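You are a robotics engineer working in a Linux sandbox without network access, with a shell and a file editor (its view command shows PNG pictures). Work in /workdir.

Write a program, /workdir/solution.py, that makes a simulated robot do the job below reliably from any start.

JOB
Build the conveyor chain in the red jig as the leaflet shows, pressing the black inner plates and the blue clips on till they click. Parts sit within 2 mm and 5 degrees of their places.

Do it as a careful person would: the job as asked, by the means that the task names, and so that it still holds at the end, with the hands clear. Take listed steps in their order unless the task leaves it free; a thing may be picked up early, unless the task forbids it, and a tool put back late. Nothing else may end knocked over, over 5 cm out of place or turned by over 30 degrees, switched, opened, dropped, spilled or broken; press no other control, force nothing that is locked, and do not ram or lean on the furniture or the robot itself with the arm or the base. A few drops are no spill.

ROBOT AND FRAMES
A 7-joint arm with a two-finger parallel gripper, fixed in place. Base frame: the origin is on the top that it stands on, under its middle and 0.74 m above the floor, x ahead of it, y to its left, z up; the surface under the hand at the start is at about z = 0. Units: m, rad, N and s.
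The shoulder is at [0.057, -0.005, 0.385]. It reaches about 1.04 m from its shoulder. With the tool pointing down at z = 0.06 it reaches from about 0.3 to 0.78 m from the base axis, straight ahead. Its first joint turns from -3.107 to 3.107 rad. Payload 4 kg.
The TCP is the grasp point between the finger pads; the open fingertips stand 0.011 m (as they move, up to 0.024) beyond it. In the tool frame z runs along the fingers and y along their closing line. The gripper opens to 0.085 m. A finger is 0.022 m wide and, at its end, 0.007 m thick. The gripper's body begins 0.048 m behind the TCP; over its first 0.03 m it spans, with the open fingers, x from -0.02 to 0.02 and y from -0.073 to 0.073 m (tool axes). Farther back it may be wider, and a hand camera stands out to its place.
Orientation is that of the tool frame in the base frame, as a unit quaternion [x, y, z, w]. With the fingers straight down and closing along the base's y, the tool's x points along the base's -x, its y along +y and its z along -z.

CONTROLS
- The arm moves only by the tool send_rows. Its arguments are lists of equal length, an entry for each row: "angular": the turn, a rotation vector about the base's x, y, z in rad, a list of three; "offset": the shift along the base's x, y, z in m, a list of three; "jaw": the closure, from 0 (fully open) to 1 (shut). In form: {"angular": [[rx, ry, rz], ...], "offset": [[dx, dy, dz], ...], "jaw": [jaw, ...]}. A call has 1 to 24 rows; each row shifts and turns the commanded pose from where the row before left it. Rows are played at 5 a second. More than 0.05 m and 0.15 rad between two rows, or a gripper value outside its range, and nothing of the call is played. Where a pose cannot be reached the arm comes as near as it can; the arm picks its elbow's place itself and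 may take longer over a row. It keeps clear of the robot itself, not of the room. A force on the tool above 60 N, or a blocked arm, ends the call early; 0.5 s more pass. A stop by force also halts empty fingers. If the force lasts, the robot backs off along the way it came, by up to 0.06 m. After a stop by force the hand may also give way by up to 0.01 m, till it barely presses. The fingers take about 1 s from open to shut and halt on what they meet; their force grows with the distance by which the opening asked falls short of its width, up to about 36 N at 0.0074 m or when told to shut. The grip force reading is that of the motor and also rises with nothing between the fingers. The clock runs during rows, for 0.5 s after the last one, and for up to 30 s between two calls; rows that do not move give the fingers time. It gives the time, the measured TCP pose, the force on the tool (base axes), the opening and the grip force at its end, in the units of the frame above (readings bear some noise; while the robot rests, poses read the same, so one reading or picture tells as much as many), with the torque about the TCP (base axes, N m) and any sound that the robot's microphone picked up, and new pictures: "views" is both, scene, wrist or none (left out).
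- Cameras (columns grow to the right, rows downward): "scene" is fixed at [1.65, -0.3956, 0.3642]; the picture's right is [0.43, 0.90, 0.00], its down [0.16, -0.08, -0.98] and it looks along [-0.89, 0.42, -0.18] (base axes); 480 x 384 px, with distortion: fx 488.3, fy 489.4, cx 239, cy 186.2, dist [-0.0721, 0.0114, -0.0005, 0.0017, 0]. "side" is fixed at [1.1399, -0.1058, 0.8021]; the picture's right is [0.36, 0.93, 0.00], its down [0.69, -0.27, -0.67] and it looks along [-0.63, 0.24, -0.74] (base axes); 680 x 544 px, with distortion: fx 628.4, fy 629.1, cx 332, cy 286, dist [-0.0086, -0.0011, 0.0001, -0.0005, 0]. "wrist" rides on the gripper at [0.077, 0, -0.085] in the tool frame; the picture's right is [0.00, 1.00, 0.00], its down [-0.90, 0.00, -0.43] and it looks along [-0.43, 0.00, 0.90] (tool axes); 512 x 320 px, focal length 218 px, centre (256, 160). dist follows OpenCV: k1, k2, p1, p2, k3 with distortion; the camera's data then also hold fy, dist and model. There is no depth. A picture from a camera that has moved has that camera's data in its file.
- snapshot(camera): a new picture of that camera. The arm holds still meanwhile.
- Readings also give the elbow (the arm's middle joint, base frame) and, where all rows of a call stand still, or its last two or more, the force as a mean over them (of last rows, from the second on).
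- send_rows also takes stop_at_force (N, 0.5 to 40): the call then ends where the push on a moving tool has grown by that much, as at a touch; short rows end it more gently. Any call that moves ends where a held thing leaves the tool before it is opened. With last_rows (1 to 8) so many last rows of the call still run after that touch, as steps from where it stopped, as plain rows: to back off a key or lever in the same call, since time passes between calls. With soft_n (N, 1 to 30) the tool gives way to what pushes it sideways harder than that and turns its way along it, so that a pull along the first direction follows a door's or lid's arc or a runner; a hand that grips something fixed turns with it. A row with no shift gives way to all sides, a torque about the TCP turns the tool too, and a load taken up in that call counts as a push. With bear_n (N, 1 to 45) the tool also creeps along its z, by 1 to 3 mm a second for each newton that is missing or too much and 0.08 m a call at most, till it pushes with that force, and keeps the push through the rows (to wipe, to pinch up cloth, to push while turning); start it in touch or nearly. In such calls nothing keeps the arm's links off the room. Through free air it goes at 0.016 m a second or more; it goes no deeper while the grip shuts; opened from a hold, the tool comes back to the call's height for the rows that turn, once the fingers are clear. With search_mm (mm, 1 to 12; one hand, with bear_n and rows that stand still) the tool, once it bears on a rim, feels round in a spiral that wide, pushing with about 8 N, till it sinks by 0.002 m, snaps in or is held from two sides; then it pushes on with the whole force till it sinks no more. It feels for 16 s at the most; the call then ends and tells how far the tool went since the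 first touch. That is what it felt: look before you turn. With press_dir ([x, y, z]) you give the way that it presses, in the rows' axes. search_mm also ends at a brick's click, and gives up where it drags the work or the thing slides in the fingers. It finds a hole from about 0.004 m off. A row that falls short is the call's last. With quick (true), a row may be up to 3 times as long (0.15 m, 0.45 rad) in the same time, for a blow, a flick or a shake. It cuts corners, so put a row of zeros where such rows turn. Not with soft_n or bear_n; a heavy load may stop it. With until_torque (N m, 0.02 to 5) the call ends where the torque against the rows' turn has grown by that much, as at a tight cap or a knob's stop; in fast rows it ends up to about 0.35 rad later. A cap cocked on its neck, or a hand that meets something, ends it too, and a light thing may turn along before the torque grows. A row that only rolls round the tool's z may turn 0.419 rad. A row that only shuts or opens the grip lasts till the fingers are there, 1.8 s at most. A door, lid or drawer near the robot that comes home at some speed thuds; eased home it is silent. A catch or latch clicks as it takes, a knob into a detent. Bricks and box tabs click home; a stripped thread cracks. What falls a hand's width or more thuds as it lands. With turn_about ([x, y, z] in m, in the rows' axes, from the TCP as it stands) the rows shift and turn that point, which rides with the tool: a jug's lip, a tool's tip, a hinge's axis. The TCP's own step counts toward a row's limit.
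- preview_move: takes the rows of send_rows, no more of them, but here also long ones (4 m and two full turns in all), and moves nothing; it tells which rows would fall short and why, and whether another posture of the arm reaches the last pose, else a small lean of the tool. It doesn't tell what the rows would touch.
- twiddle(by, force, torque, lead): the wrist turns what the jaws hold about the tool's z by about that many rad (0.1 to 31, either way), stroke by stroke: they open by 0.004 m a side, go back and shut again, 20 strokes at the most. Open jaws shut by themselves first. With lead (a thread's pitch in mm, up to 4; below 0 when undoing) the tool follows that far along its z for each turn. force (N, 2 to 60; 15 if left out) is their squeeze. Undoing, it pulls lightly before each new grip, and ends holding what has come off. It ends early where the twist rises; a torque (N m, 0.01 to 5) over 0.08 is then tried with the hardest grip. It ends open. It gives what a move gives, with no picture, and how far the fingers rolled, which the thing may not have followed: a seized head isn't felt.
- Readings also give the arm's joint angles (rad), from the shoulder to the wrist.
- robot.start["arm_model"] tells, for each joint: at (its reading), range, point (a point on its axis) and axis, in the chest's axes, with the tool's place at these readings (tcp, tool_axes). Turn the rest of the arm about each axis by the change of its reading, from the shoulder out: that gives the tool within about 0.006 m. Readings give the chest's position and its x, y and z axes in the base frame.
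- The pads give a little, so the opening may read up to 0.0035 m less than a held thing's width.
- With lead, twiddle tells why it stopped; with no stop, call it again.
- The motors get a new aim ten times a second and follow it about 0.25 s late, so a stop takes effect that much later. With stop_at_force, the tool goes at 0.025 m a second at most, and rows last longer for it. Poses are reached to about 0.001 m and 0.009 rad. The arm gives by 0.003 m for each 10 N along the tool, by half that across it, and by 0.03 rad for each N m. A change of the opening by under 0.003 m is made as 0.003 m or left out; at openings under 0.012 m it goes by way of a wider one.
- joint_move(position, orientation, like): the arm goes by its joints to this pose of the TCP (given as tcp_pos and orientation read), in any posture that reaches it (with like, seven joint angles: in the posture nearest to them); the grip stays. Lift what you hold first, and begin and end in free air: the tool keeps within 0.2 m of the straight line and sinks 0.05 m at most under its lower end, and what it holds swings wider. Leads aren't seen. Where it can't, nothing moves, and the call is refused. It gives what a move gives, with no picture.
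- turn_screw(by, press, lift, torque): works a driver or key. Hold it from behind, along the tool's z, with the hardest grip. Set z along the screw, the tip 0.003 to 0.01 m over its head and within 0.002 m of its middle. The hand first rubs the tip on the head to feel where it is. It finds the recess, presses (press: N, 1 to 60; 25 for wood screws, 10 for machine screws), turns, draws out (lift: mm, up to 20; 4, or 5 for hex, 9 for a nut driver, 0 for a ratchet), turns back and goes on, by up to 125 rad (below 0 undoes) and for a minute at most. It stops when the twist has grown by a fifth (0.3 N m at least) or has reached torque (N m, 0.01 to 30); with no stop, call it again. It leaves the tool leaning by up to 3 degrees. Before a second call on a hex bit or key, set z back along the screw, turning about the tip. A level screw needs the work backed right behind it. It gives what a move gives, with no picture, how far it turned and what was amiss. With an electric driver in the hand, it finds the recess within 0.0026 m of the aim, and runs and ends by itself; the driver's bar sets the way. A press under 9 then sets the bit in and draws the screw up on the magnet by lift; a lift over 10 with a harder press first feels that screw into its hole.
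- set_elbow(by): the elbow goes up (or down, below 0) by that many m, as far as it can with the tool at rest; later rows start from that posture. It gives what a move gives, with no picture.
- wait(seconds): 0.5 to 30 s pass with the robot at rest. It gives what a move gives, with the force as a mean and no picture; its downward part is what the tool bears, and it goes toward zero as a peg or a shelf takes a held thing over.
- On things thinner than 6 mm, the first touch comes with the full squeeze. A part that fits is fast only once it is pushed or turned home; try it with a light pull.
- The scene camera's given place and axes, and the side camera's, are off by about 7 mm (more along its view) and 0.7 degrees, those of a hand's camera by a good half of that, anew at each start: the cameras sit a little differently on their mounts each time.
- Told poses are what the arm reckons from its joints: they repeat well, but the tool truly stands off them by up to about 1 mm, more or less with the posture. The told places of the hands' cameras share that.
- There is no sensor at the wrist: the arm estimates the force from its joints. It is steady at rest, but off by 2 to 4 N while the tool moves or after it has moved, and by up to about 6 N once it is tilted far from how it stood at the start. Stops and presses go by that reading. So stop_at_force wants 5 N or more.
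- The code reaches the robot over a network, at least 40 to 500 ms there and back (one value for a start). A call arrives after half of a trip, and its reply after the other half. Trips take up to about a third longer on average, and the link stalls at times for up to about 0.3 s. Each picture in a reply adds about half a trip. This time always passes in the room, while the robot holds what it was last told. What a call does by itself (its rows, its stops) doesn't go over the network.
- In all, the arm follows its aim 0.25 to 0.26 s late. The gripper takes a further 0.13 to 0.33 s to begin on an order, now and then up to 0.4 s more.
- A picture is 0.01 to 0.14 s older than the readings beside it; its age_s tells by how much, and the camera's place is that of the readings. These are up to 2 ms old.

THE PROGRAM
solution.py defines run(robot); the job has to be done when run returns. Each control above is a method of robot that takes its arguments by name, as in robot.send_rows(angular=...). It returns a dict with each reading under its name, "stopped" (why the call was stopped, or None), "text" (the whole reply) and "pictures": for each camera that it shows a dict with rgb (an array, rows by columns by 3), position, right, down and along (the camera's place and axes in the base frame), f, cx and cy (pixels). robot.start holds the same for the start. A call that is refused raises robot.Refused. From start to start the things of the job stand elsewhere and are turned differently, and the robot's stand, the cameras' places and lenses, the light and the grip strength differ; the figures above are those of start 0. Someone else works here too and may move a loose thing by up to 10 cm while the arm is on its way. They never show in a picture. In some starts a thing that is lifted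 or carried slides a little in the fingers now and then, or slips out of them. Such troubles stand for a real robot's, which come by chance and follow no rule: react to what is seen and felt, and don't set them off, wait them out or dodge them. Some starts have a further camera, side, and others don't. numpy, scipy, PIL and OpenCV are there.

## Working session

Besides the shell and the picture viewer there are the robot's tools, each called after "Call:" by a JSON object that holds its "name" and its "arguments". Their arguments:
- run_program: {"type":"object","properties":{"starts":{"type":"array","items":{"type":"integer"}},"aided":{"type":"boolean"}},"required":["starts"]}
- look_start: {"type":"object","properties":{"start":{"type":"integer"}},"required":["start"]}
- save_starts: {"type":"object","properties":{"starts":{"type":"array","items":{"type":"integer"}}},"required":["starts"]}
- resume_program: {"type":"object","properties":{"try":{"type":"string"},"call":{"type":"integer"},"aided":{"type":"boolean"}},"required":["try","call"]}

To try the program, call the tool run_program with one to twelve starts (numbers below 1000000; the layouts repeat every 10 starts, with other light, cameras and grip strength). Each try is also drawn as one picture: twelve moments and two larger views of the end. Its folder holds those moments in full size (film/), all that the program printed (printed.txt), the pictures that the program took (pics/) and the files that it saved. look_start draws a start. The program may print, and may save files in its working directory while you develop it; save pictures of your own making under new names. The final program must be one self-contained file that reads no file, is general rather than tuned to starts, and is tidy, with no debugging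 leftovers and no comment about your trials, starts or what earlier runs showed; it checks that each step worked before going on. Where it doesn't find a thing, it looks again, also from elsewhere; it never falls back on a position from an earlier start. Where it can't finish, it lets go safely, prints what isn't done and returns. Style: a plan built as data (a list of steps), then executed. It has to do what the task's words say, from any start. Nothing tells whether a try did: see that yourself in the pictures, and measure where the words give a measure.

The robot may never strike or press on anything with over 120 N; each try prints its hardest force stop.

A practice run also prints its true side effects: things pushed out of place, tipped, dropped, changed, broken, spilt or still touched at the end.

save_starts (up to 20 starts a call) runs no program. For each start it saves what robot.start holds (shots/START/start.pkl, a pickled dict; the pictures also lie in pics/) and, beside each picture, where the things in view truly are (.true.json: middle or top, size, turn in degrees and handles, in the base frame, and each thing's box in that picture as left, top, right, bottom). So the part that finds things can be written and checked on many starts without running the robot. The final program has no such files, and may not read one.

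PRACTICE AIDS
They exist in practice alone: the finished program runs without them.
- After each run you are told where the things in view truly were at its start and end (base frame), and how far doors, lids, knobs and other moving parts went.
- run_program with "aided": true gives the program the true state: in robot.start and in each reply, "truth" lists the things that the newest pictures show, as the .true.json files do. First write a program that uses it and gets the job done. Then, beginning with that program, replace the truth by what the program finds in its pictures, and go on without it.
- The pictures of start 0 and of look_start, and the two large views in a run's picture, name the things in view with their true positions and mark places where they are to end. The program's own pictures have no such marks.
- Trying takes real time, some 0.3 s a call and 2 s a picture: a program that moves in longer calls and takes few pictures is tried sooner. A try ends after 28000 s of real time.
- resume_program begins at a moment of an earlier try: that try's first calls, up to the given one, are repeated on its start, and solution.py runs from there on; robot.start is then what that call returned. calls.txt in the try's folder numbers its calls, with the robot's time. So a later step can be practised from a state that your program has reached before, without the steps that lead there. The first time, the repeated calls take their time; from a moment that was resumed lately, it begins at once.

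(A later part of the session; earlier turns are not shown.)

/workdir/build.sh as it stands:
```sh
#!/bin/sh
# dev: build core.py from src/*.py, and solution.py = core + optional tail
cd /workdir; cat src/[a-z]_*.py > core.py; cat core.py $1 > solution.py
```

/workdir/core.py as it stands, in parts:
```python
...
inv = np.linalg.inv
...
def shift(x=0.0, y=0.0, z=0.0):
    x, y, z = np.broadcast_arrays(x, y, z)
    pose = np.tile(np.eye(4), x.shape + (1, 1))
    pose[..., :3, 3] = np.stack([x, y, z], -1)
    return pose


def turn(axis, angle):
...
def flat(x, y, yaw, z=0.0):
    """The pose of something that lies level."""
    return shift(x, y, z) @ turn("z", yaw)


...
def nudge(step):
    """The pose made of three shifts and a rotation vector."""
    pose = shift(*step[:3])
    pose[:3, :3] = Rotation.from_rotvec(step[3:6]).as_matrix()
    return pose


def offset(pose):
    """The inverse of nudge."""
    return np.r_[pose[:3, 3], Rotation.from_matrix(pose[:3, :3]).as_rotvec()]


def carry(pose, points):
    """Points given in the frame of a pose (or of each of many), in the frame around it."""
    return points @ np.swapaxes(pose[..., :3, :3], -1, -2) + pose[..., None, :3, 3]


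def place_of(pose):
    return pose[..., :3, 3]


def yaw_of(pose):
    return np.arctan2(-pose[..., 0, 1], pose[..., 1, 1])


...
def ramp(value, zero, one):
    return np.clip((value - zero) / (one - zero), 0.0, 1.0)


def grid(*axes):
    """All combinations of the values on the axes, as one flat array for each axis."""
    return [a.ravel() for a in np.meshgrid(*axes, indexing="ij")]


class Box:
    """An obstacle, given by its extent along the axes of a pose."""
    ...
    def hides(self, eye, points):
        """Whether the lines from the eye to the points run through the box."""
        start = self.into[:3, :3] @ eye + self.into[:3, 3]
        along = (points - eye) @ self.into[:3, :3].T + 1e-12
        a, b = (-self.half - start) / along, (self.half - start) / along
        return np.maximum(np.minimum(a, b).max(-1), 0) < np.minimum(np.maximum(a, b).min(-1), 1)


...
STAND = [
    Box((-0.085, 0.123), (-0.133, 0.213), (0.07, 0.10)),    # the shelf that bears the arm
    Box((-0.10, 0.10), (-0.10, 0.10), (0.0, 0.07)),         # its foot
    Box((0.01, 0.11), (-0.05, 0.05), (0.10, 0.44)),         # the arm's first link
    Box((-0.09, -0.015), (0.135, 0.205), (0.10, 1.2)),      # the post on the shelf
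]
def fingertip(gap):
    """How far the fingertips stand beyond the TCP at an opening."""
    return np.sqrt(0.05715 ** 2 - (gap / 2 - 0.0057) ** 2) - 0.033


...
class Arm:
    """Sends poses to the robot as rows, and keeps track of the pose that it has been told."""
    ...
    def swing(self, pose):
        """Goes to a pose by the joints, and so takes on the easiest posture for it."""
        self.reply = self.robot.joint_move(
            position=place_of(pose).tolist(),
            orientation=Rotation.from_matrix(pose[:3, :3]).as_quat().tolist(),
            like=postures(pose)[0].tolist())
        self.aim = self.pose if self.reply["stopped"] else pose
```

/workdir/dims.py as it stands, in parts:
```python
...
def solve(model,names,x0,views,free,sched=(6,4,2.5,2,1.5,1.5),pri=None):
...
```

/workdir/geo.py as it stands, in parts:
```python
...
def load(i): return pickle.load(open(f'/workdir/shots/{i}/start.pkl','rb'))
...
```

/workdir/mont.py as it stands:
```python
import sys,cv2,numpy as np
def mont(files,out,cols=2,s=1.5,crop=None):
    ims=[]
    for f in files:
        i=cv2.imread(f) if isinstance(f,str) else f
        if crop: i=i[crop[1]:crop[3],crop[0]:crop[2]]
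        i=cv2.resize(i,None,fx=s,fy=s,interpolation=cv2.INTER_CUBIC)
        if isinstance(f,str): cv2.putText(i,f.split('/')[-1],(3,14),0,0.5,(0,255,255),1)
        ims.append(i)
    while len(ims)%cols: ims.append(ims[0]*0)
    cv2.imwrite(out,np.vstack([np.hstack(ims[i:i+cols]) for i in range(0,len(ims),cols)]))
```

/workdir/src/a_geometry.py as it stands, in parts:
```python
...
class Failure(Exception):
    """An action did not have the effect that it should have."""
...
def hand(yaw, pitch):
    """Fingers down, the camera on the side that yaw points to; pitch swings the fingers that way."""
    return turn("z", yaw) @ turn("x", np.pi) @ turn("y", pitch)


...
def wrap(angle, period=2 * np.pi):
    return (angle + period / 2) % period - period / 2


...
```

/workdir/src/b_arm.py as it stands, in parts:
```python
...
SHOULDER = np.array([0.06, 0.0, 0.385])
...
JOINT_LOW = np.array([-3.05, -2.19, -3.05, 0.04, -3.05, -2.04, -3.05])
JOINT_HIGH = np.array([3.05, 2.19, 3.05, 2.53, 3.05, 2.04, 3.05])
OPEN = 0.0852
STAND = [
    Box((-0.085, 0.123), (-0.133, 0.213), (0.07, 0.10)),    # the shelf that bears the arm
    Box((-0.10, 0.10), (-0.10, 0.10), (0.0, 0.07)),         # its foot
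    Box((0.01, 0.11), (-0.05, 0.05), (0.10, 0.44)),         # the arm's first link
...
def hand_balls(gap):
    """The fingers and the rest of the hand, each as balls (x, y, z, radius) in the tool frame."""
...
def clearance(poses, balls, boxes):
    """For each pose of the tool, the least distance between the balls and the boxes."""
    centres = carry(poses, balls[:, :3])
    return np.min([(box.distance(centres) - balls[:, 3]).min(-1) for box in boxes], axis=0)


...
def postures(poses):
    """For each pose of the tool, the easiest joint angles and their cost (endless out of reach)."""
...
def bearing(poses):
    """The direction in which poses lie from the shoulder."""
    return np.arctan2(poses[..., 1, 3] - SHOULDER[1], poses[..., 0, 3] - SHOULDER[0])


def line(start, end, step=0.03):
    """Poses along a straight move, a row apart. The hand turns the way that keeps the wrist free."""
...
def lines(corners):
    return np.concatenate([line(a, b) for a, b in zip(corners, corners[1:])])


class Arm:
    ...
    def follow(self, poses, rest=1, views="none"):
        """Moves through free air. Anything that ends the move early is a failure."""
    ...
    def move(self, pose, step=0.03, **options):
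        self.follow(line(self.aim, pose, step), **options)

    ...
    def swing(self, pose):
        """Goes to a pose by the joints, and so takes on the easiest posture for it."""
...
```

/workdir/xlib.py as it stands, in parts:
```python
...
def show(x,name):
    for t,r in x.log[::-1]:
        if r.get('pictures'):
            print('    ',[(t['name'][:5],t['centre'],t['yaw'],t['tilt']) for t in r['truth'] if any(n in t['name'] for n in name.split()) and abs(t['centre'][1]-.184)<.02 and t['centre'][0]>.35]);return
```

```bash
cd /workdir; python - <<'E'
import numpy as np,cv2,json
from geo import load,proj
import matplotlib
E
cat > tmp/col.py <<'E'
import numpy as np,cv2,json,sys
sys.path.insert(0,'/workdir')
from geo import load,proj
from mont import mont
ims=[]
for i in (1,4,5,8,9,15,16,18):
    p=load(i)['pictures']['wrist'];l=np.log(p['rgb'].astype(np.float32)+6)
    f=np.stack([l.mean(2),l[...,0]-l[...,1],l[...,2]-l[...,1]],-1)
    g=(f[...,1]<-0.17)&(f[...,2]<0.12)&(f[...,0]>3.6);ref=np.median(f[g],0);f-=ref
    print(i,ref.round(2),g.mean().round(2),np.percentile(f[g],[2,98],axis=0).round(2).tolist())
    ims+=[p['rgb'][...,::-1].copy()]+[cv2.applyColorMap(np.clip(128+f[...,k]*s,0,255).astype(np.uint8),cv2.COLORMAP_TURBO) for k,s in enumerate((128,200,200))]
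mont(ims,'tmp/a.png',4,0.8)
E
python tmp/col.py
```

```text
1 [ 4.59 -0.24 -0.13] 0.44 [[-0.3, -0.04, -0.03], [0.21, 0.05, 0.03]]
4 [ 4.8  -0.29 -0.11] 0.47 [[-0.68, -0.06, -0.03], [0.38, 0.08, 0.04]]
5 [ 4.54 -0.3  -0.06] 0.48 [[-0.31, -0.04, -0.02], [0.17, 0.07, 0.02]]
8 [ 4.54 -0.2  -0.18] 0.35 [[-0.27, -0.04, -0.03], [0.22, 0.03, 0.02]]
9 [ 4.93 -0.19 -0.22] 0.31 [[-0.24, -0.04, -0.03], [0.18, 0.02, 0.02]]
15 [ 4.63 -0.28 -0.14] 0.43 [[-0.3, -0.04, -0.03], [0.19, 0.06, 0.03]]
16 [ 4.73 -0.31 -0.07] 0.47 [[-0.74, -0.07, -0.04], [0.38, 0.13, 0.03]]
18 [ 4.74 -0.25 -0.16] 0.33 [[-0.24, -0.04, -0.02], [0.11, 0.05, 0.02]]Traceback (most recent call last):
  File "<stdin>", line 3, in <module>
ModuleNotFoundError: No module named 'matplotlib'
```

View /workdir/tmp/a.png

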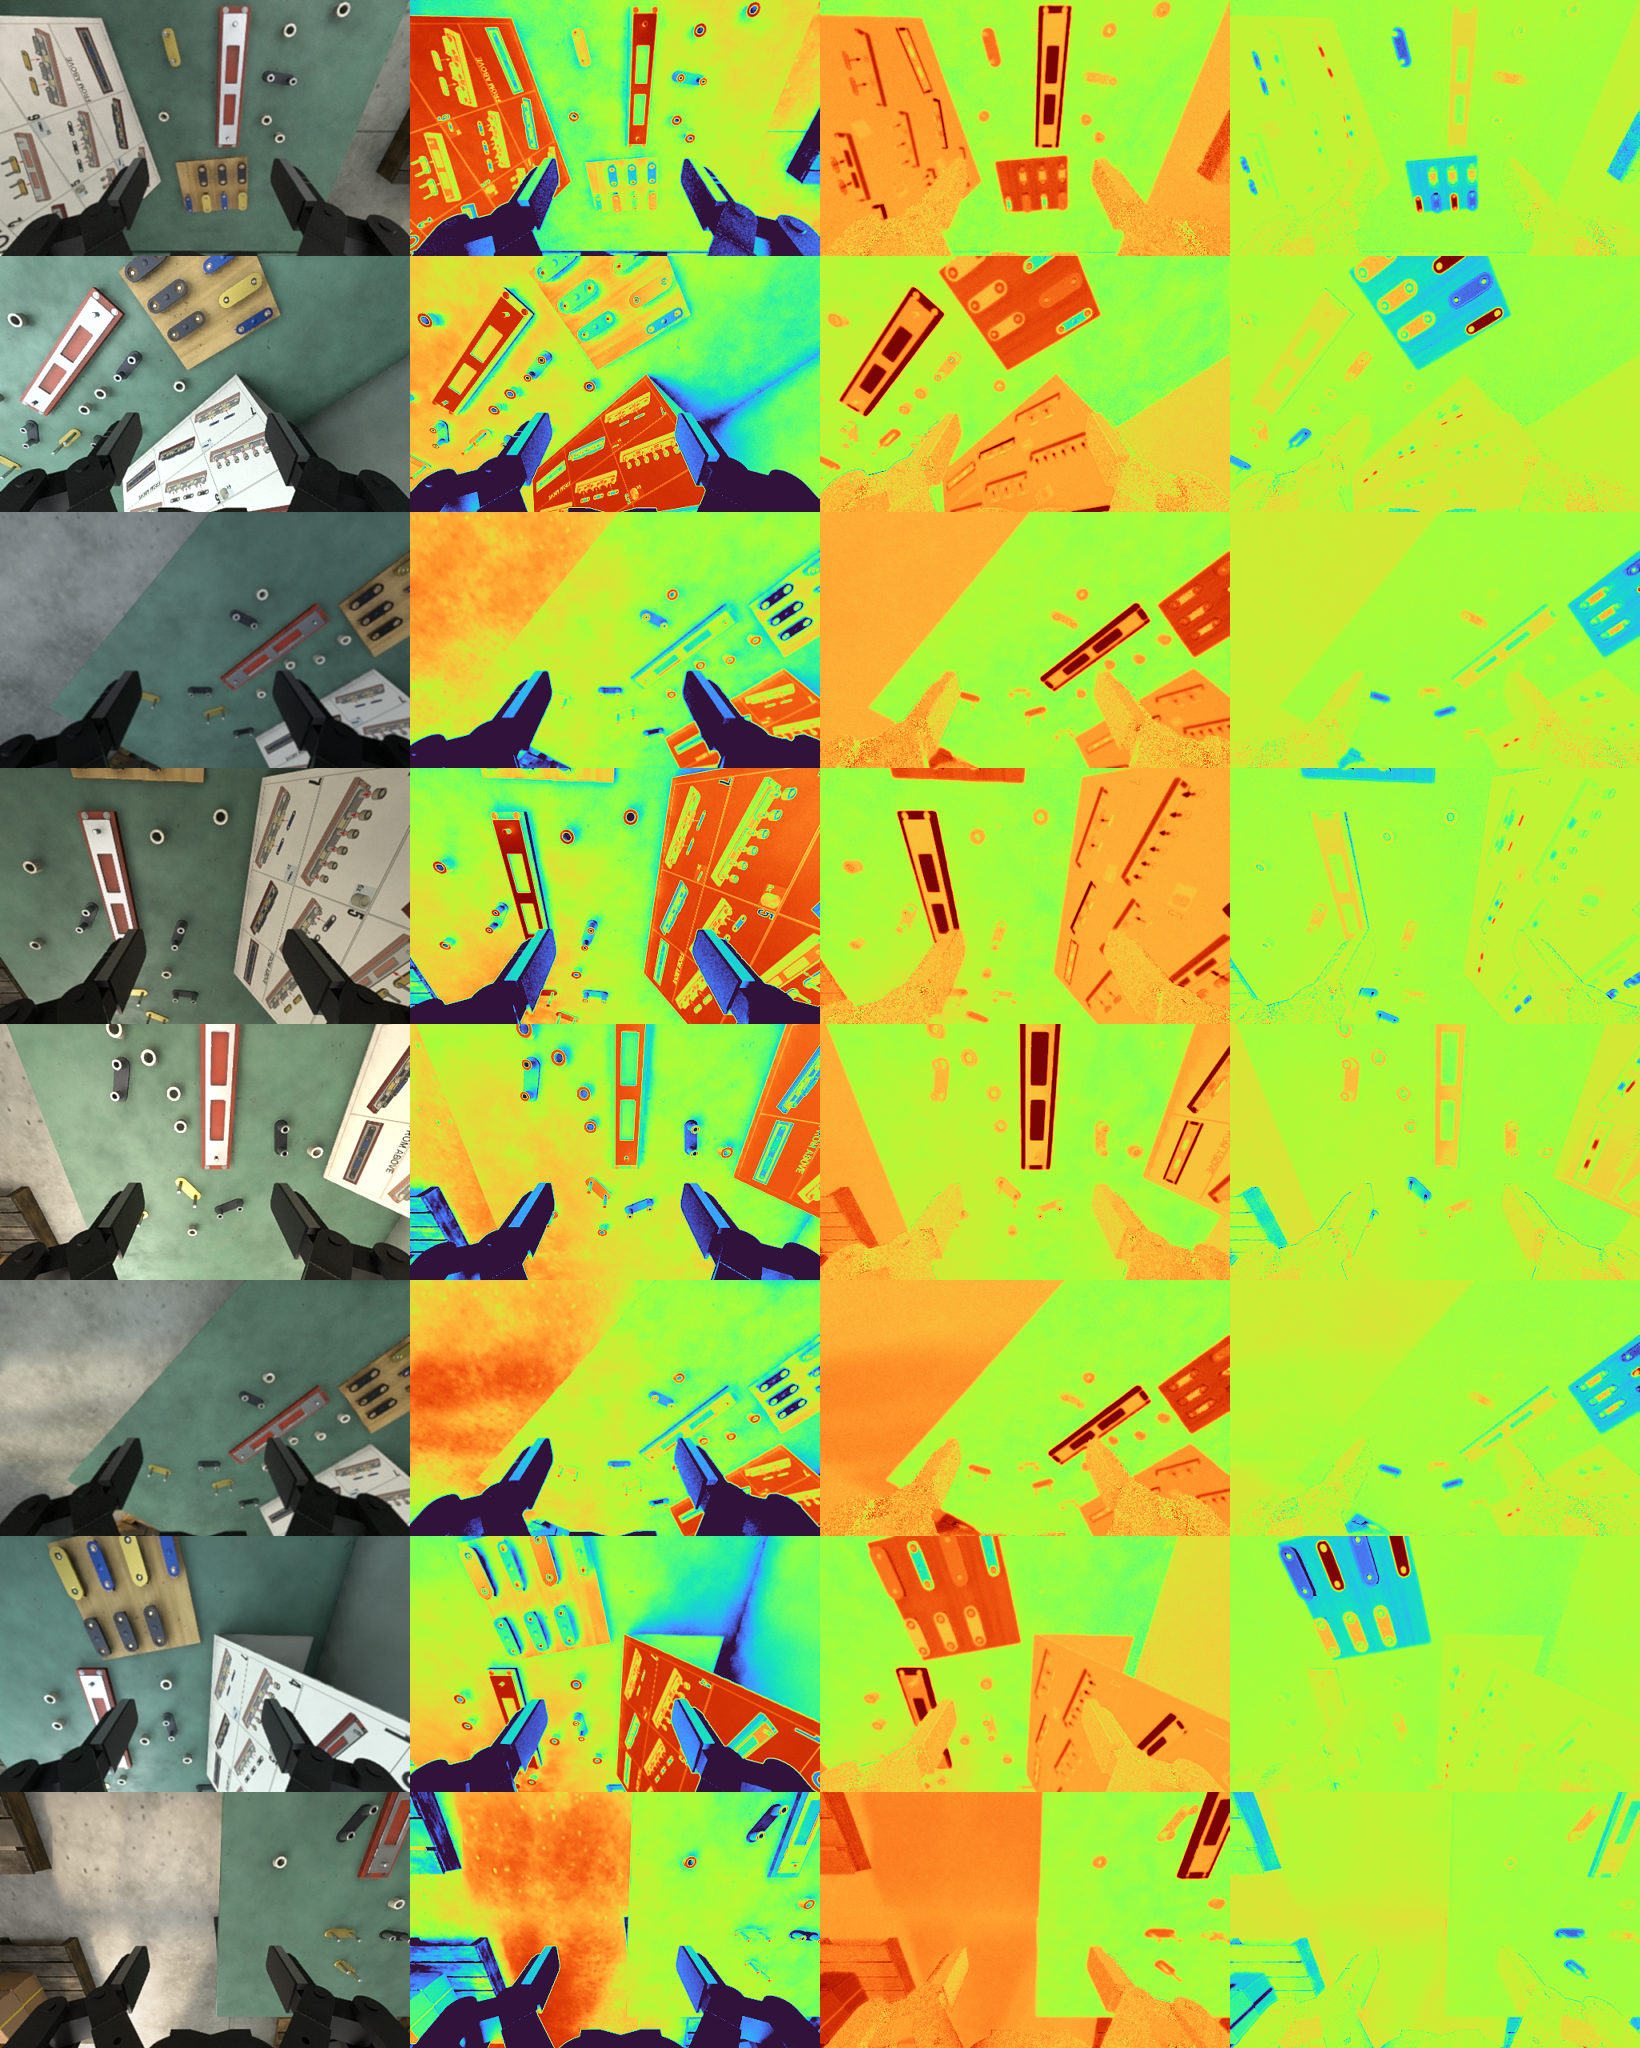

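```bash
cd /workdir; cat > src/c_vision.py <<'E'
# ---------------------------------------------------------------------------- pictures

ALWAYS, FACING, AVERTED = 0, 1, -1


def camera_pose(picture):
    axes = np.stack([picture["right"], picture["down"], picture["along"]], 1)
    pose = shift(*picture["position"])
    pose[:3, :3] = Rotation.from_matrix(axes).as_matrix()
    return pose


def sample(image, pixels):
    """The values of an image at sub-pixel places; zero outside of it."""
    places = np.clip(pixels, -5, 5000).reshape(-1, 2).astype(np.float32)
    padded = np.resize(places, (len(places) // 1024 + 1, 1024, 2))
    values = cv2.remap(image, padded, None, cv2.INTER_LINEAR).reshape((-1,) + image.shape[2:])
    return values[:len(places)].reshape(pixels.shape[:-1] + image.shape[2:])


class View:
    """A picture of the wrist camera, with its colours judged against the green of the table."""

    def __init__(self, picture, tool, gap, green=None):
        self.told = self.pose = camera_pose(picture)
        self.tool, self.gap = tool, gap
        self.focal = picture["f"]
        self.centre = np.array([picture["cx"], picture["cy"]]) - 0.5
        logs = np.log(cv2.GaussianBlur(picture["rgb"].astype(np.float32), (0, 0), 0.6) + 6)
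        tones = np.dstack([logs.mean(2), logs[..., 0] - logs[..., 1], logs[..., 2] - logs[..., 1]])
        lit = tones[tones[..., 0] > 3.7]
        if green is None:
            green = np.median(lit[lit[:, 1] < np.percentile(lit[:, 1], 20)], axis=0)
        table = lit[(np.abs(lit - green)[:, 1:] < 0.07).all(1)]
        self.green = np.median(table, axis=0) if len(table) > 5000 else green
        self.image = picture["rgb"].astype(np.float32) / np.exp(self.green[0])
        self.colours = self.classify(*np.moveaxis(tones - self.green, 2, 0))
        self.clear = np.ones(tones.shape[:2], np.float32)

    @staticmethod
    def classify(light, red, blue):
        table = ramp(np.abs(red), 0.15, 0.08) * ramp(np.abs(blue), 0.2, 0.12)
        weight = cv2.GaussianBlur(table, (0, 0), 12) + 0.01
        light = light - cv2.GaussianBlur(table * light, (0, 0), 12) / weight
        grey = (1 - table) * ramp(red, 0.5, 0.4) * ramp(blue, -0.25, -0.12) * ramp(blue, 0.55, 0.4)
        yellow = ramp(red + blue, 0.05, -0.08) * ramp(blue, -0.15, -0.3)
        wood = ramp(red, 0.25, 0.35) * ramp(red, 0.9, 0.75) * ramp(blue, -0.08, -0.18) * (1 - yellow)
        return dict(table=table, other=1 - table, grey=grey, yellow=yellow, wood=wood,
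                    ground=np.maximum(table, wood), red=ramp(red, 0.5, 0.75) * ramp(blue, -0.3, -0.15),
                    blue=ramp(blue, 0.3, 0.5), black=grey * ramp(light, 0.2, 0.0),
                    white=grey * ramp(light, 0.0, 0.3), dim=ramp(light, 0.4, 0.1))

    @property
    def eye(self):
        return place_of(self.pose)

    def pixels(self, points):
        """Where points of the camera's own frame show."""
        return self.centre + self.focal * points[..., :2] / np.maximum(points[..., 2:], 1e-3)

    def rays(self, pixels):
        return np.c_[(pixels - self.centre) / self.focal, np.ones(len(pixels))] @ self.pose[:3, :3].T

    def on_level(self, pixels, z):
        """The points at a height that show at these pixels."""
        rays = self.rays(pixels)
        return self.eye + rays * (self.eye[2] - z) / np.maximum(-rays[:, 2:], 1e-3)

    def screen(self, boxes, margin=0.004):
        """Marks what the boxes and the hand itself hide."""
        tip, boxes = fingertip(self.gap) + margin, list(boxes)
        boxes.append(Box((-0.025, 0.025), (-0.08, 0.08), (-0.07, -0.046), self.tool))
        for side in (self.tool, self.tool @ turn("z", np.pi)):
            inner, wide = self.gap / 2 - margin, 0.011 + margin
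            boxes.append(Box((-wide, wide), (inner, inner + 0.014 + 2 * margin), (-0.05, tip), side))
            boxes.append(Box((-0.022, 0.022), (inner + 0.006, 0.08), (-0.05, tip - 0.036), side))
        height, width = self.clear.shape
        rows, columns = grid(np.arange(0.5, height, 2), np.arange(0.5, width, 2))
        ends = self.on_level(np.c_[columns, rows], 0.0)
        hidden = np.any([box.hides(self.eye, ends) for box in boxes], axis=0)
        self.clear = cv2.resize(np.float32(~hidden).reshape(height // 2, -1), (width, height))

    def sees(self, points):
        return sample(self.clear, self.pixels(carry(inv(self.pose), points))) > 0.99


def match(views, pattern, poses):
    """How well a pattern of (colour, points) is met at each pose, and how much of it is in sight."""
    score, sight = 1.0, 1.0
    for colour, points in pattern:
        found, seen = 0.0, 0.0
        for view in views:
            pixels = view.pixels(carry(np.float32(inv(view.pose) @ poses), np.float32(points)))
            clear = sample(view.clear, pixels)
            found = found + (sample(view.colours[colour], pixels) * clear).mean(-1)
            seen = seen + clear.mean(-1)
        score, sight = score * found / (seen + 0.02), np.minimum(sight, seen)
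    return score ** (1 / len(pattern)), sight


def best_match(views, pattern, poses, step, rounds=3):
    """The best of some level poses, improved in ever finer steps (m, rad), and its score."""
    for scale in 0.5 ** np.arange(rounds + 1):
        score, sight = match(views, pattern, poses)
        score = score * ramp(sight, 0.3, 0.7)
        best = poses[score.argmax()]
        around = (-1, -0.5, 0, 0.5, 1)
        x, y, yaw = grid(around, around, around)
        poses = best @ flat(x * step[0] * scale, y * step[0] * scale, yaw * step[1] * scale)
    return best, score.max()


def spots(view, colour, z, spacing):
    """Points at a height, about a spacing apart, where a picture has a colour."""
    rows, columns = np.nonzero(view.colours[colour] * view.clear > 0.5)
    points = view.on_level(np.c_[columns, rows], z)
    points = points[np.linalg.norm(points - view.eye, axis=1) < 2.2 * view.eye[2]]
    return np.unique(np.round(points[:, :2] / spacing), axis=0) * spacing


def edge_offsets(view, pixels, normals, window):
    """How far along its normal the picture's nearest clear edge lies from each pixel; its strength."""
    steps = np.arange(-2 * window - 1, 2 * window + 1.1, 0.5)
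    across = pixels[:, None] + steps[:, None] * normals[:, None]
    along = normals[:, None, ::-1] * (1, -1)
    profile = np.mean([sample(view.image, across + k * along) for k in (-0.8, 0, 0.8)], axis=0)
    slope = np.linalg.norm(profile[:, 3:] + profile[:, 2:-1] - profile[:, 1:-2] - profile[:, :-3], axis=2) / 2
    steps = steps[2:-3] + 0.25
    left, middle, right = slope[:, :-2], slope[:, 1:-1], slope[:, 2:]
    merit = ((middle >= left) & (middle > right)) * np.sqrt(middle) * np.exp(-0.5 * (steps / window) ** 2)
    at = np.arange(len(pixels)), merit.argmax(1)
    between = 0.25 * (left[at] - right[at]) / np.minimum(left[at] - 2 * middle[at] + right[at], -1e-6)
    return steps[at[1]] + np.clip(between, -0.5, 0.5), middle[at] * (merit[at] > 0)


def fit_edges(views, edges, poses_of, spread, windows):
    """Fits a model's edges to pictures.

    edges has a row (x, y, z, normal x, normal y, when it shows) for each point of a level rim.
    poses_of gives the model's pose in each camera's frame for some unknowns, which are expected to
    be zero within their spread. Returns the unknowns and the share of points that lie on an edge.
    """
    points, normals = edges[:, :3], np.c_[edges[:, 3:5], np.zeros(len(edges))]
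    beside = points + 1e-4 * np.cross((0, 0, 1), normals)
    spread = np.asarray(spread, float)
    unknowns = np.zeros(len(spread))
    for window in windows:
        marks = []
        for view, pose in zip(views, poses_of(unknowns * spread)):
            pixels = view.pixels(carry(pose, points))
            facing = ((place_of(inv(pose)) - points) * normals).sum(1)
            shown = (facing * edges[:, 5] >= 0) & (sample(view.clear, pixels) > 0.99)
            across = (view.pixels(carry(pose, beside)) - pixels)[shown, ::-1] * (1, -1)
            across /= np.linalg.norm(across, axis=1, keepdims=True) + 1e-12
            away, strength = edge_offsets(view, pixels[shown], across, window)
            marks.append((points[shown], pixels[shown] + away[:, None] * across, across, strength))

        def misses(values):
            return np.concatenate([((view.pixels(carry(pose, shown)) - found) * across).sum(1)
                                   for view, pose, (shown, found, across, _)
                                   in zip(views, poses_of(values * spread), marks)])

        trust = ramp(np.concatenate([mark[3] for mark in marks]), 0.03, 0.15)
        miss = misses(unknowns)
        slopes = np.stack([(misses(unknowns + 0.01 * e) - miss) / 0.01 for e in np.eye(len(spread))], 1)
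        change = np.zeros(len(spread))
        for _ in range(5):
            weight = trust / (1 + ((miss + slopes @ change) / (0.4 * window)) ** 2) / (0.8 * window) ** 2
            normal = slopes.T @ (weight[:, None] * slopes) + np.eye(len(spread))
            change = -np.linalg.solve(normal, slopes.T @ (weight * miss) + unknowns)
        unknowns = unknowns + change
    on_edge = (np.abs(misses(unknowns)) < 0.8) * trust
    return unknowns * spread, on_edge.sum() / (len(on_edge) + 5)


def fit_pose(view, edges, pose, spread, windows=(3, 2, 1.5, 1, 1)):
    """A pose improved by the edges in one picture, and the share of them that was found."""
    seen = inv(view.pose) @ pose
    step, share = fit_edges([view], edges, lambda step: [seen @ nudge(step)], spread, windows)
    return pose @ nudge(step), share


E
cat > src/d_things.py <<'E'
# ---------------------------------------------------------------------------- the things

def circle(radius, x=0.0, count=20):
    """An outline as rows of (x, y, normal x, normal y)."""
    angle = (np.arange(count) + 0.5) * 2 * np.pi / count
    normal = np.c_[np.cos(angle), np.sin(angle)]
    return np.c_[radius * normal + (x, 0), normal]


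def rectangle(long, wide, x=0.0, step=0.004):
    sides = []
    for sign in (-1, 1):
        sides += [(x + a, sign * wide, 0, sign) for a in np.arange(0.003 - long, long - 0.002, step)]
        sides += [(x + sign * long, a, sign, 0) for a in np.arange(0.003 - wide, wide - 0.002, step / 2)]
    return np.array(sides)


def stadium(radius, count=28):
    ends = circle(radius, count=count)
    ends[:, 0] += PITCH / 2 * np.sign(ends[:, 2])
    along = np.linspace(-0.022, 0.022, count // 3)
    return np.r_[ends, [(x, side * radius, 0, side) for x in along for side in (-1, 1)]]


def pair(radius, count=20):
    return np.r_[circle(radius, -PITCH / 2, count), circle(radius, PITCH / 2, count)]


def hollow(outline):
    return outline * (1, 1, -1, -1)


def at_height(outline, z):
    return np.c_[outline[:, :2], np.full(len(outline), z)]


def rim(outline, z, when=ALWAYS):
    return np.c_[at_height(outline, z), outline[:, 2:], np.full(len(outline), when)]


def wall(outline, low, high):
    """The edges of an upright wall that stand out against what is behind it."""
    return np.r_[rim(outline, low, FACING), rim(outline, high, AVERTED)]


def patch(xs, ys, z):
    x, y = grid(xs, ys)
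    return np.c_[x, y, np.full(len(x), z)]


PITCH = 0.05
JIG_TOP, STEEL_TOP, CHAIN_TOP = 0.012, 0.0168, 0.052
JIG_EDGES = np.r_[
    wall(rectangle(0.155, 0.03), 0.0, JIG_TOP),
    rim(rectangle(0.1423, 0.022), STEEL_TOP, AVERTED),
]
POCKET_EDGES = np.concatenate([rim(hollow(rectangle(0.0385, 0.0137, x)), STEEL_TOP, AVERTED)
                               for x in (-PITCH, PITCH)])
JIG_PATTERN = [
    ("red", at_height(rectangle(0.149, 0.0265, step=0.016), JIG_TOP)),
    ("red", patch((-0.08, -0.05, -0.02, 0.02, 0.05, 0.08), (-0.006, 0.006), JIG_TOP)),
    ("grey", patch((-0.135, -0.115, -0.097, 0.0, 0.097, 0.115, 0.135), (-0.012, 0.012), STEEL_TOP)),
    ("table", at_height(rectangle(0.167, 0.042, step=0.025), 0.006)),
]

CARD_SLOPE = turn("x", np.radians(60))
CARD_PATTERN = [
    ("other", carry(CARD_SLOPE, patch(np.linspace(-0.2, 0.2, 9), (0.01, 0.06, 0.15, 0.28), 0))),
    ("table", patch(np.linspace(-0.2, 0.2, 9), (-0.01,), 0)),
    ("table", carry(CARD_SLOPE, patch((-0.222, 0.222), np.linspace(0.01, 0.15, 6), 0))),
]


def find_jig(views):
    """The pose of the empty jig, or None."""
    x, y = np.concatenate([spots(view, "grey", STEEL_TOP, 0.008) for view in views]).T
    poses = flat(x, y, 0.0)
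    poses = poses[match(views, [("red", at_height(circle(0.027), JIG_TOP))], poses)[0] > 0.2]
    if len(poses):
        turned = poses[:, None] @ turn("z", np.arange(0, np.pi, 0.06))
        pose, score = best_match(views, JIG_PATTERN, turned.reshape(-1, 4, 4), (0.008, 0.06))
        if score > 0.55:
            return pose
    return None


def find_card(views, jig):
    """The pose of the lower edge of the leaflet, which stands beside the jig; or None."""
    side, x, y, yaw = grid((0, np.pi), np.arange(-0.24, 0.25, 0.03), np.arange(0.13, 0.42, 0.02),
                           np.arange(-0.56, 0.6, 0.08))
    pose, score = best_match(views, CARD_PATTERN, jig @ turn("z", side) @ flat(x, y, yaw), (0.02, 0.08))
    return pose if score > 0.7 else None


E
./build.sh; cat > tmp/t1.py <<'E'
import sys,time;sys.path.insert(0,'/workdir')
from core import *
from geo import load
from mont import mont
np.set_printoptions(precision=3,suppress=True)
ims=[]
for i in range(20):
    s=load(i);a=Arm(type('R',(),dict(start=s)))
    t0=time.time();v=View(s['pictures']['wrist'],a.pose,a.gap);v.screen(STAND);t1=time.time()
    j=find_jig([v]);t2=time.time();im=s['pictures']['wrist']['rgb'][...,::-1].copy();im[v.clear<.5,0]=200
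    c=None;sh=0
    if j is not None:
        j,sh=fit_pose(v,np.r_[JIG_EDGES,POCKET_EDGES],j,(.005,.005,.002,1e-4,1e-4,.03))
        c=find_card([v],j)
        for p in v.pixels(carry(inv(v.pose)@j,JIG_EDGES[:,:3])): cv2.circle(im,tuple(np.int32(p.round())),0,(0,255,255),-1)
        if c is not None:
            for _,P in CARD_PATTERN:
                for p in v.pixels(carry(inv(v.pose)@c,P)): cv2.circle(im,tuple(np.int32(np.clip(p,-99,999).round())),2,(255,0,255),-1)
    print(i,v.green,'%.2f %.2f %.2f'%(t1-t0,t2-t1,time.time()-t2),None if j is None else (j[:3,3],round(float(yaw_of(j)),3),round(sh,2)),None if c is None else offset(inv(j)@c)[[0,1,5]])
    ims.append(im)
mont(ims,'tmp/a.png',4,0.9)
E
OMP_NUM_THREADS=1 python tmp/t1.py
```

```text
0 [ 4.813 -0.271 -0.129] 0.07 0.09 0.03 (array([ 0.499,  0.185, -0.003]), 0.005, np.float32(0.95)) None
1 [ 4.593 -0.244 -0.127] 0.07 0.06 0.04 (array([ 0.501, -0.18 ,  0.001]), -3.139, np.float32(0.94)) [-0.049  0.187  0.3  ]
2 [ 4.665 -0.182 -0.18 ] 0.06 0.11 0.03 (array([0.356, 0.233, 0.   ]), 0.009, np.float32(0.57)) [ 0.07   0.193 -0.52 ]
3 [ 4.611 -0.217 -0.171] 0.06 0.08 0.03 (array([ 0.404,  0.228, -0.003]), -0.002, np.float32(0.98)) [0.055 0.23  0.   ]
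4 [ 4.717 -0.303 -0.116] 0.06 0.05 0.03 (array([ 0.483, -0.157, -0.003]), 2.35, np.float32(0.91)) None
5 [ 4.541 -0.302 -0.065] 0.06 0.07 0.03 (array([ 0.482, -0.147,  0.007]), 2.362, np.float32(0.81)) [-0.177  0.261 -0.07 ]
6 [ 4.684 -0.231 -0.162] 0.06 0.08 0.03 (array([ 0.506,  0.177, -0.   ]), 0.009, np.float32(0.96)) None
7 [ 4.524 -0.23  -0.127] 0.06 0.06 0.03 (array([ 0.5  ,  0.238, -0.   ]), -0.004, np.float32(0.95)) [-0.027  0.178 -0.64 ]
8 [ 4.556 -0.192 -0.181] 0.06 0.05 0.00 None None
9 [ 4.985 -0.179 -0.215] 0.06 0.07 0.03 (array([0.5  , 0.236, 0.002]), 3.141, np.float32(0.98)) None
10 [ 4.853 -0.29  -0.117] 0.06 0.07 0.03 (array([ 0.503,  0.188, -0.005]), -0.003, np.float32(0.93)) [ 0.099 -0.247  3.082]
11 [ 4.656 -0.254 -0.13 ] 0.06 0.08 0.03 (array([ 0.502, -0.185,  0.001]), 0.004, np.float32(0.98)) None
12 [ 4.659 -0.266 -0.075] 0.06 0.08 0.03 (array([ 0.448,  0.242, -0.003]), 0.004, np.float32(0.94)) [0.092 0.166 0.58 ]
13 [ 4.93  -0.317 -0.062] 0.06 0.06 0.03 (array([ 0.504,  0.241, -0.002]), -0.002, np.float32(0.46)) None
14 [ 4.923 -0.23  -0.168] 0.06 0.06 0.03 (array([ 0.488, -0.146, -0.003]), 2.35, np.float32(0.79)) None
15 [ 4.635 -0.282 -0.141] 0.06 0.06 0.03 (array([ 0.485, -0.152, -0.   ]), 2.361, np.float32(0.82)) [-0.185  0.288 -0.13 ]
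16 [ 4.722 -0.319 -0.076] 0.06 0.03 0.00 None None
17 [ 4.697 -0.304 -0.117] 0.06 0.07 0.03 (array([ 0.495,  0.234, -0.003]), 0.012, np.float32(0.98)) None
18 [ 4.743 -0.253 -0.164] 0.06 0.07 0.00 None None
19 [ 4.89  -0.29  -0.082] 0.06 0.07 0.03 (array([ 0.499,  0.235, -0.   ]), -3.131, np.float32(0.98)) None
```

View /workdir/tmp/a.png

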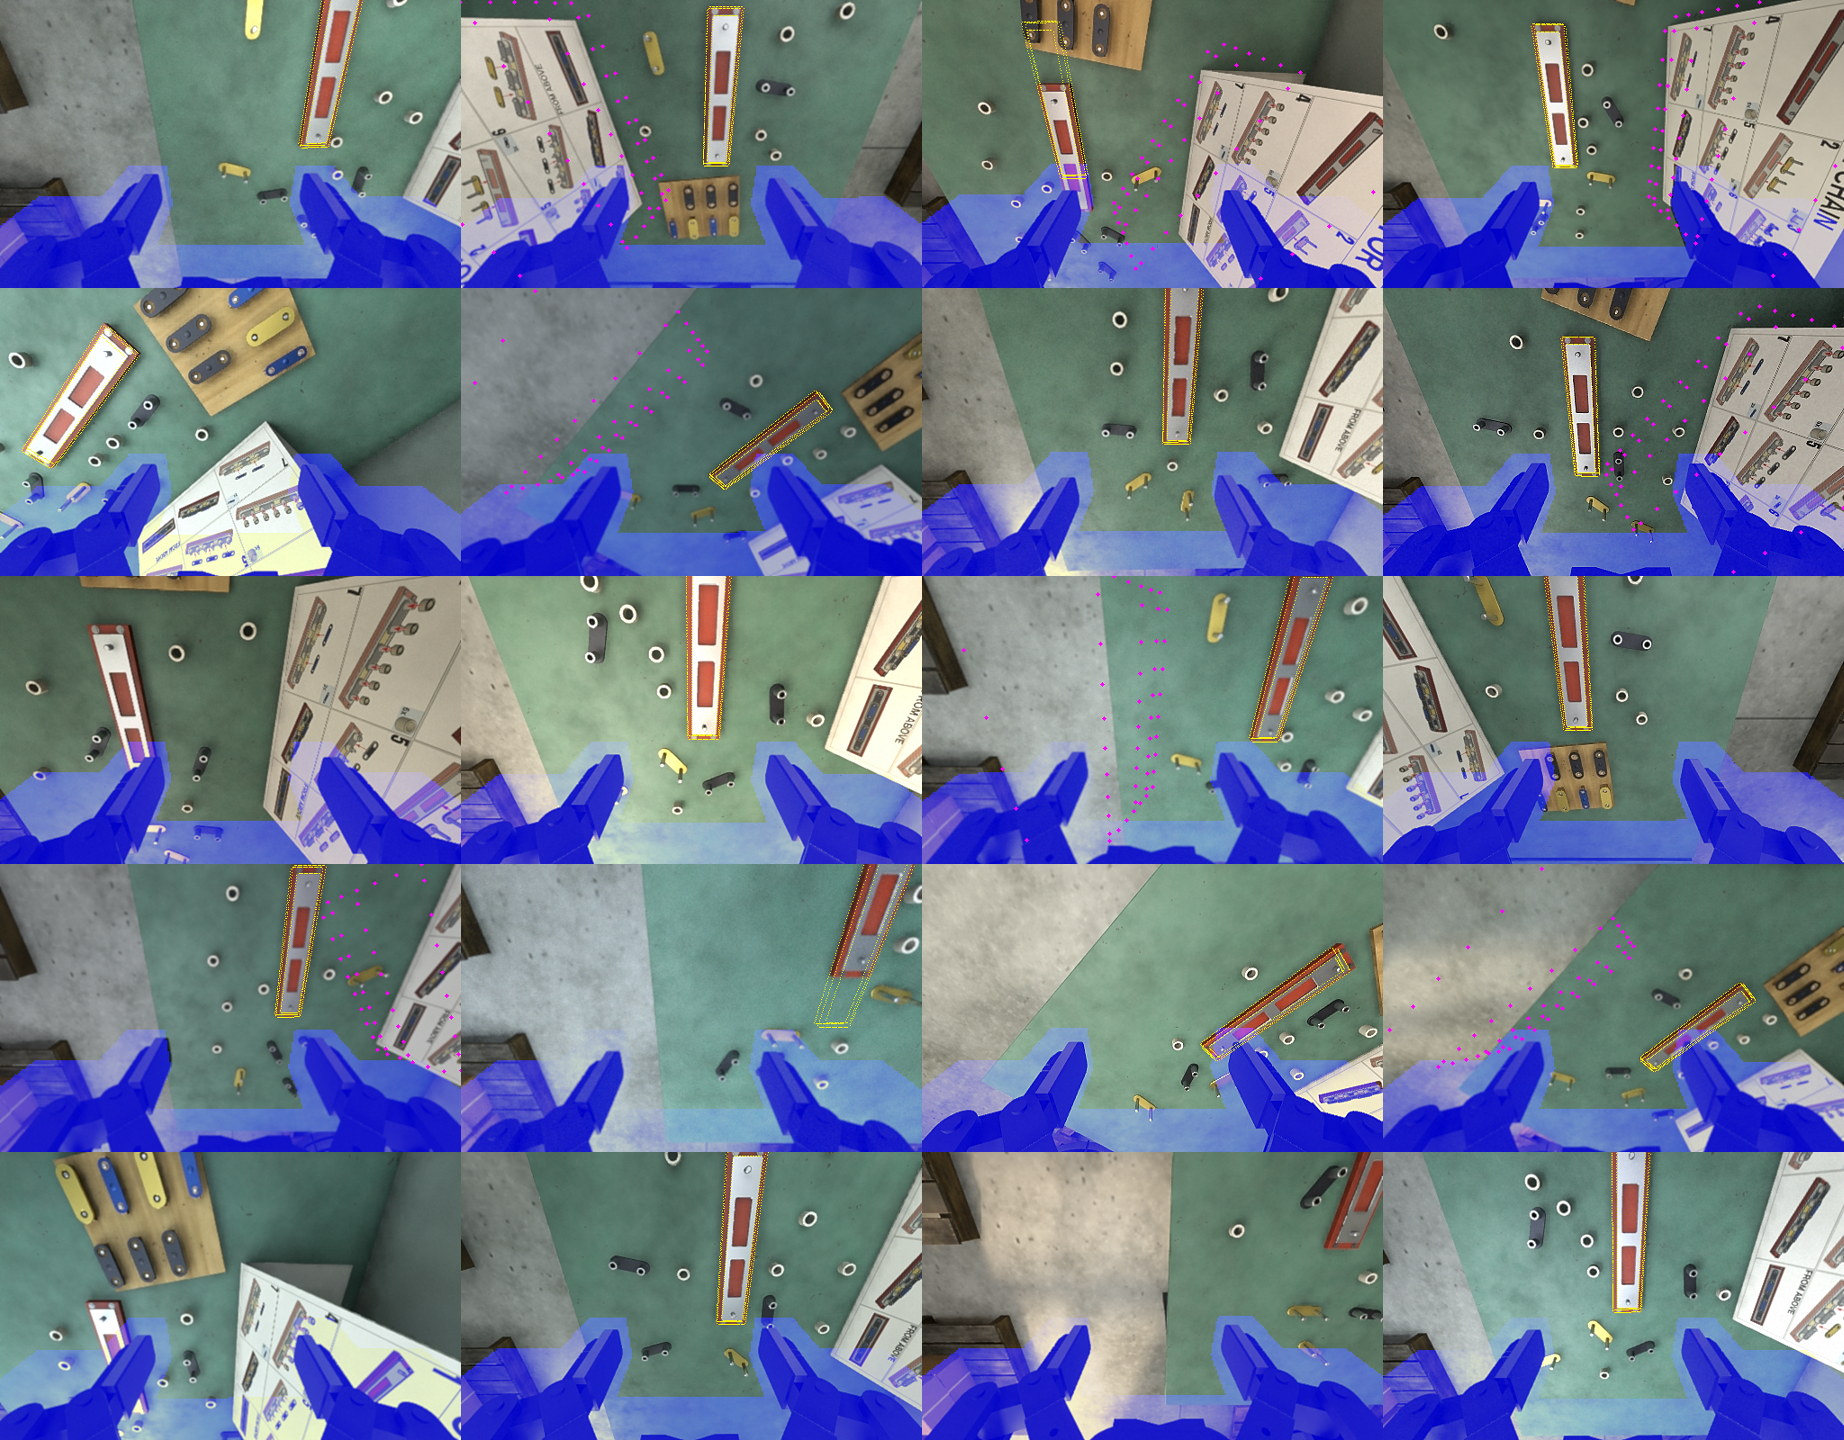

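```bash
cd /workdir; python - <<'E'
import re
s=open('src/b_arm.py').read()
s=s.replace("JOINT_HIGH = np.array([3.05, 2.19, 3.05, 2.53, 3.05, 2.04, 3.05])","JOINT_HIGH = np.array([1.8, 2.19, 3.05, 2.53, 3.05, 2.04, 3.05])    # the post bounds the first")
s=s.replace("OPEN = 0.0852\n","OPEN = 0.0852\nLENS = np.array([0.077, 0.0, -0.0855])                      # the camera in the tool frame\nGAZE = np.array([-0.3, 0.0, 0.954])                         # its line of sight past the fingers\n")
open('src/b_arm.py','w').write(s)
s=open('src/c_vision.py').read()
s=s.replace("boxes.append(Box((-0.025, 0.025), (-0.08, 0.08), (-0.07, -0.046), self.tool))","boxes.append(Box((-0.02, 0.018), (-0.08, 0.08), (-0.07, -0.05), self.tool))")
s=s.replace("boxes.append(Box((-0.022, 0.022), (inner + 0.006, 0.08), (-0.05, tip - 0.036), side))","boxes.append(Box((-0.02, 0.02), (inner + 0.008, 0.08), (-0.05, tip - 0.044), side))")
open('src/c_vision.py','w').write(s)
E
cat > src/e_bench.py <<'E'
# ---------------------------------------------------------------------------- the bench

TABLE = Box((-2, 2), (-2, 2), (-1, 0))


def raised(pose, z):
    return shift(z=max(z - pose[2, 3], 0.0)) @ pose


class Bench:
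    """What is known of the bench, and the moves through free air that build and use this knowledge."""

    def __init__(self, arm):
        self.arm = arm
        self.mount = np.eye(4)      # the camera's true pose, from its told pose
        self.green = None
        self.jig = None
        self.walls = [Box((-2, 2), (-2, 2), (0, 0.28))]     # until the leaflet is known: stay above it

    def obstacles(self):
        boxes = STAND + self.walls + [TABLE]
        if self.jig is not None:
            boxes.append(Box((-0.155, 0.155), (-0.03, 0.03), (0, CHAIN_TOP), self.jig))
        return boxes

    def room(self, poses):
        return clearance(poses, np.concatenate(hand_balls(OPEN)), self.obstacles())

    def route(self, goal):
        """The lowest free path to a pose, or None."""
        start = self.arm.aim
        margin = min(0.012, max(self.room(np.array([start, goal])).min() - 0.002, 0.001))
        for z in (0.0, 0.11, 0.14, 0.18, 0.24, 0.32, 0.38):
            leave, arrive = raised(start, z), raised(goal, z)
            direct = line(leave, arrive)
            middle = direct[len(direct) // 2]
            for push in (0.0, 0.08, -0.08, 0.16):
                via = shift(push * np.cos(bearing(middle)), push * np.sin(bearing(middle))) @ middle
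                path = lines([start, leave, via, arrive, goal])
                if self.room(path).min() > margin and np.isfinite(postures(path)[1]).all():
                    return path
        return None

    def look(self):
        """A new picture from where the hand is."""
        picture = self.arm.robot.snapshot(camera="wrist")["pictures"]["wrist"]
        view = View(picture, self.arm.pose, self.arm.gap, self.green)
        view.pose = view.told @ self.mount
        view.screen(STAND)
        if self.green is None:
            self.green = view.green
        return view

    def look_at(self, point, distance, yaw=None, pitch=0.3):
        """Looks at a point, with the hand set about as asked."""
        outward = bearing(shift(*point))
        yaw = outward if yaw is None else yaw
        yaws, pitches = grid(yaw + np.linspace(-np.pi, np.pi, 17)[1:], pitch + np.linspace(-1.0, 0.8, 13))
        poses = shift(*point) @ hand(yaws, pitches) @ shift(*-LENS - distance * GAZE)
        cost = postures(poses)[1] + (yaws - yaw) ** 2 + 4 * (pitches - pitch) ** 2
        cost[self.room(poses) < 0.015] = np.inf
        for index in np.argsort(cost)[:min(12, np.isfinite(cost).sum())]:
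            path = self.route(poses[index])
            if path is not None:
                self.arm.follow(path, rest=2)
                return self.look()
        return None

    def first_sight(self):
        """Rises, turns the camera outward and looks round until it has the jig."""
        arm = self.arm
        arm.move(raised(arm.aim, 0.40))
        outward = bearing(arm.aim)
        high = flat(*SHOULDER[:2], outward) @ shift(0.44, 0, 0.42)
        arm.swing(high @ hand(0, 0.3))
        views = []
        for yaw, pitch in ((0, 0.3), (0.8, 0.6), (-0.8, 0.6), (0, -0.2)):
            arm.move(high @ hand(yaw, pitch), rest=2)
            views.append(self.look())
            self.jig = find_jig(views)
            if self.jig is not None:
                return views
        raise Failure("the jig is not to be seen")


E
cat > tail_survey.py <<'E'
sys_path=__import__('sys').path.insert(0,'/workdir')
from devlog import Logged
def run(robot):
    robot=Logged(robot)
    try:
        arm=Arm(robot);b=Bench(arm);robot.arm=arm
        views=b.first_sight()
        def pt(s,y=0): return carry(b.jig,np.array([[s,y,0]]))[0]
        def rep(tag): print(tag,arm.reply['t'],np.round(arm.reply['tcp_pos'],2),np.round(arm.reply['joint angles'],1),np.round(postures(arm.aim)[0],1))
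        rep('first')
        views.append(b.look_at(pt(0),0.43));rep('mid')
        b.jig=find_jig(views)
        if abs(wrap(yaw_of(b.jig)-bearing(b.jig)))>np.pi/2: b.jig=b.jig@turn('z',np.pi)
        for s in (0.27,-0.27):
            views.append(b.look_at(pt(s),0.43));rep('s')
        b.walls=[Box((-1,1),(0.19,1),(0,0.28),b.jig),Box((-1,1),(-1,-0.19),(0,0.28),b.jig)]
        for yaw,pitch in ((1.57,0.45),(1.57,-0.15),(0,0.1),(-1.57,-0.15),(-1.57,0.45)):
            b.look_at(pt(0),0.2,yaw_of(b.jig)+yaw,pitch);rep('cal')
    finally: robot.save()
E
cat > devlog.py <<'E'
"dev only: wraps the robot and logs every call"
import pickle,time,numpy as np,cv2
class Logged:
    def __init__(s,robot):
        s._r=robot;s.start=robot.start;s.Refused=robot.Refused;s.arm=None;s.t0=time.time();s.log=[];s._add('start',{},robot.start)
    def _add(s,name,kw,r):
        d={k:v for k,v in r.items() if k!='pictures'}
        if r.get('pictures') and 'wrist' in r['pictures']:
            p=dict(r['pictures']['wrist']);p['png']=cv2.imencode('.png',p.pop('rgb'))[1];d['wrist']=p
        s.log.append(dict(name=name,kw=kw,reply=d,aim=None if s.arm is None else s.arm.aim.copy(),clock=time.time()-s.t0))
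    def __getattr__(s,name):
        f=getattr(s._r,name)
        def g(*a,**kw):
            r=f(*a,**kw);s._add(name,kw,r);return r
        return g
    def note(s,**kw): s.log.append(dict(name='note',**kw))
    def save(s):
        pickle.dump(s.log,open('log.pkl','wb'));print('real time %.0f s, calls %d'%(time.time()-s.t0,len(s.log)))
def read(path):
    log=pickle.load(open(path+'/log.pkl','rb'))
    for e in log:
        p=e.get('reply',{}).get('wrist')
        if p: p['rgb']=cv2.imdecode(p['png'],1)
    return log
E
./build.sh tail_survey.py
```

```text
(no output)
```

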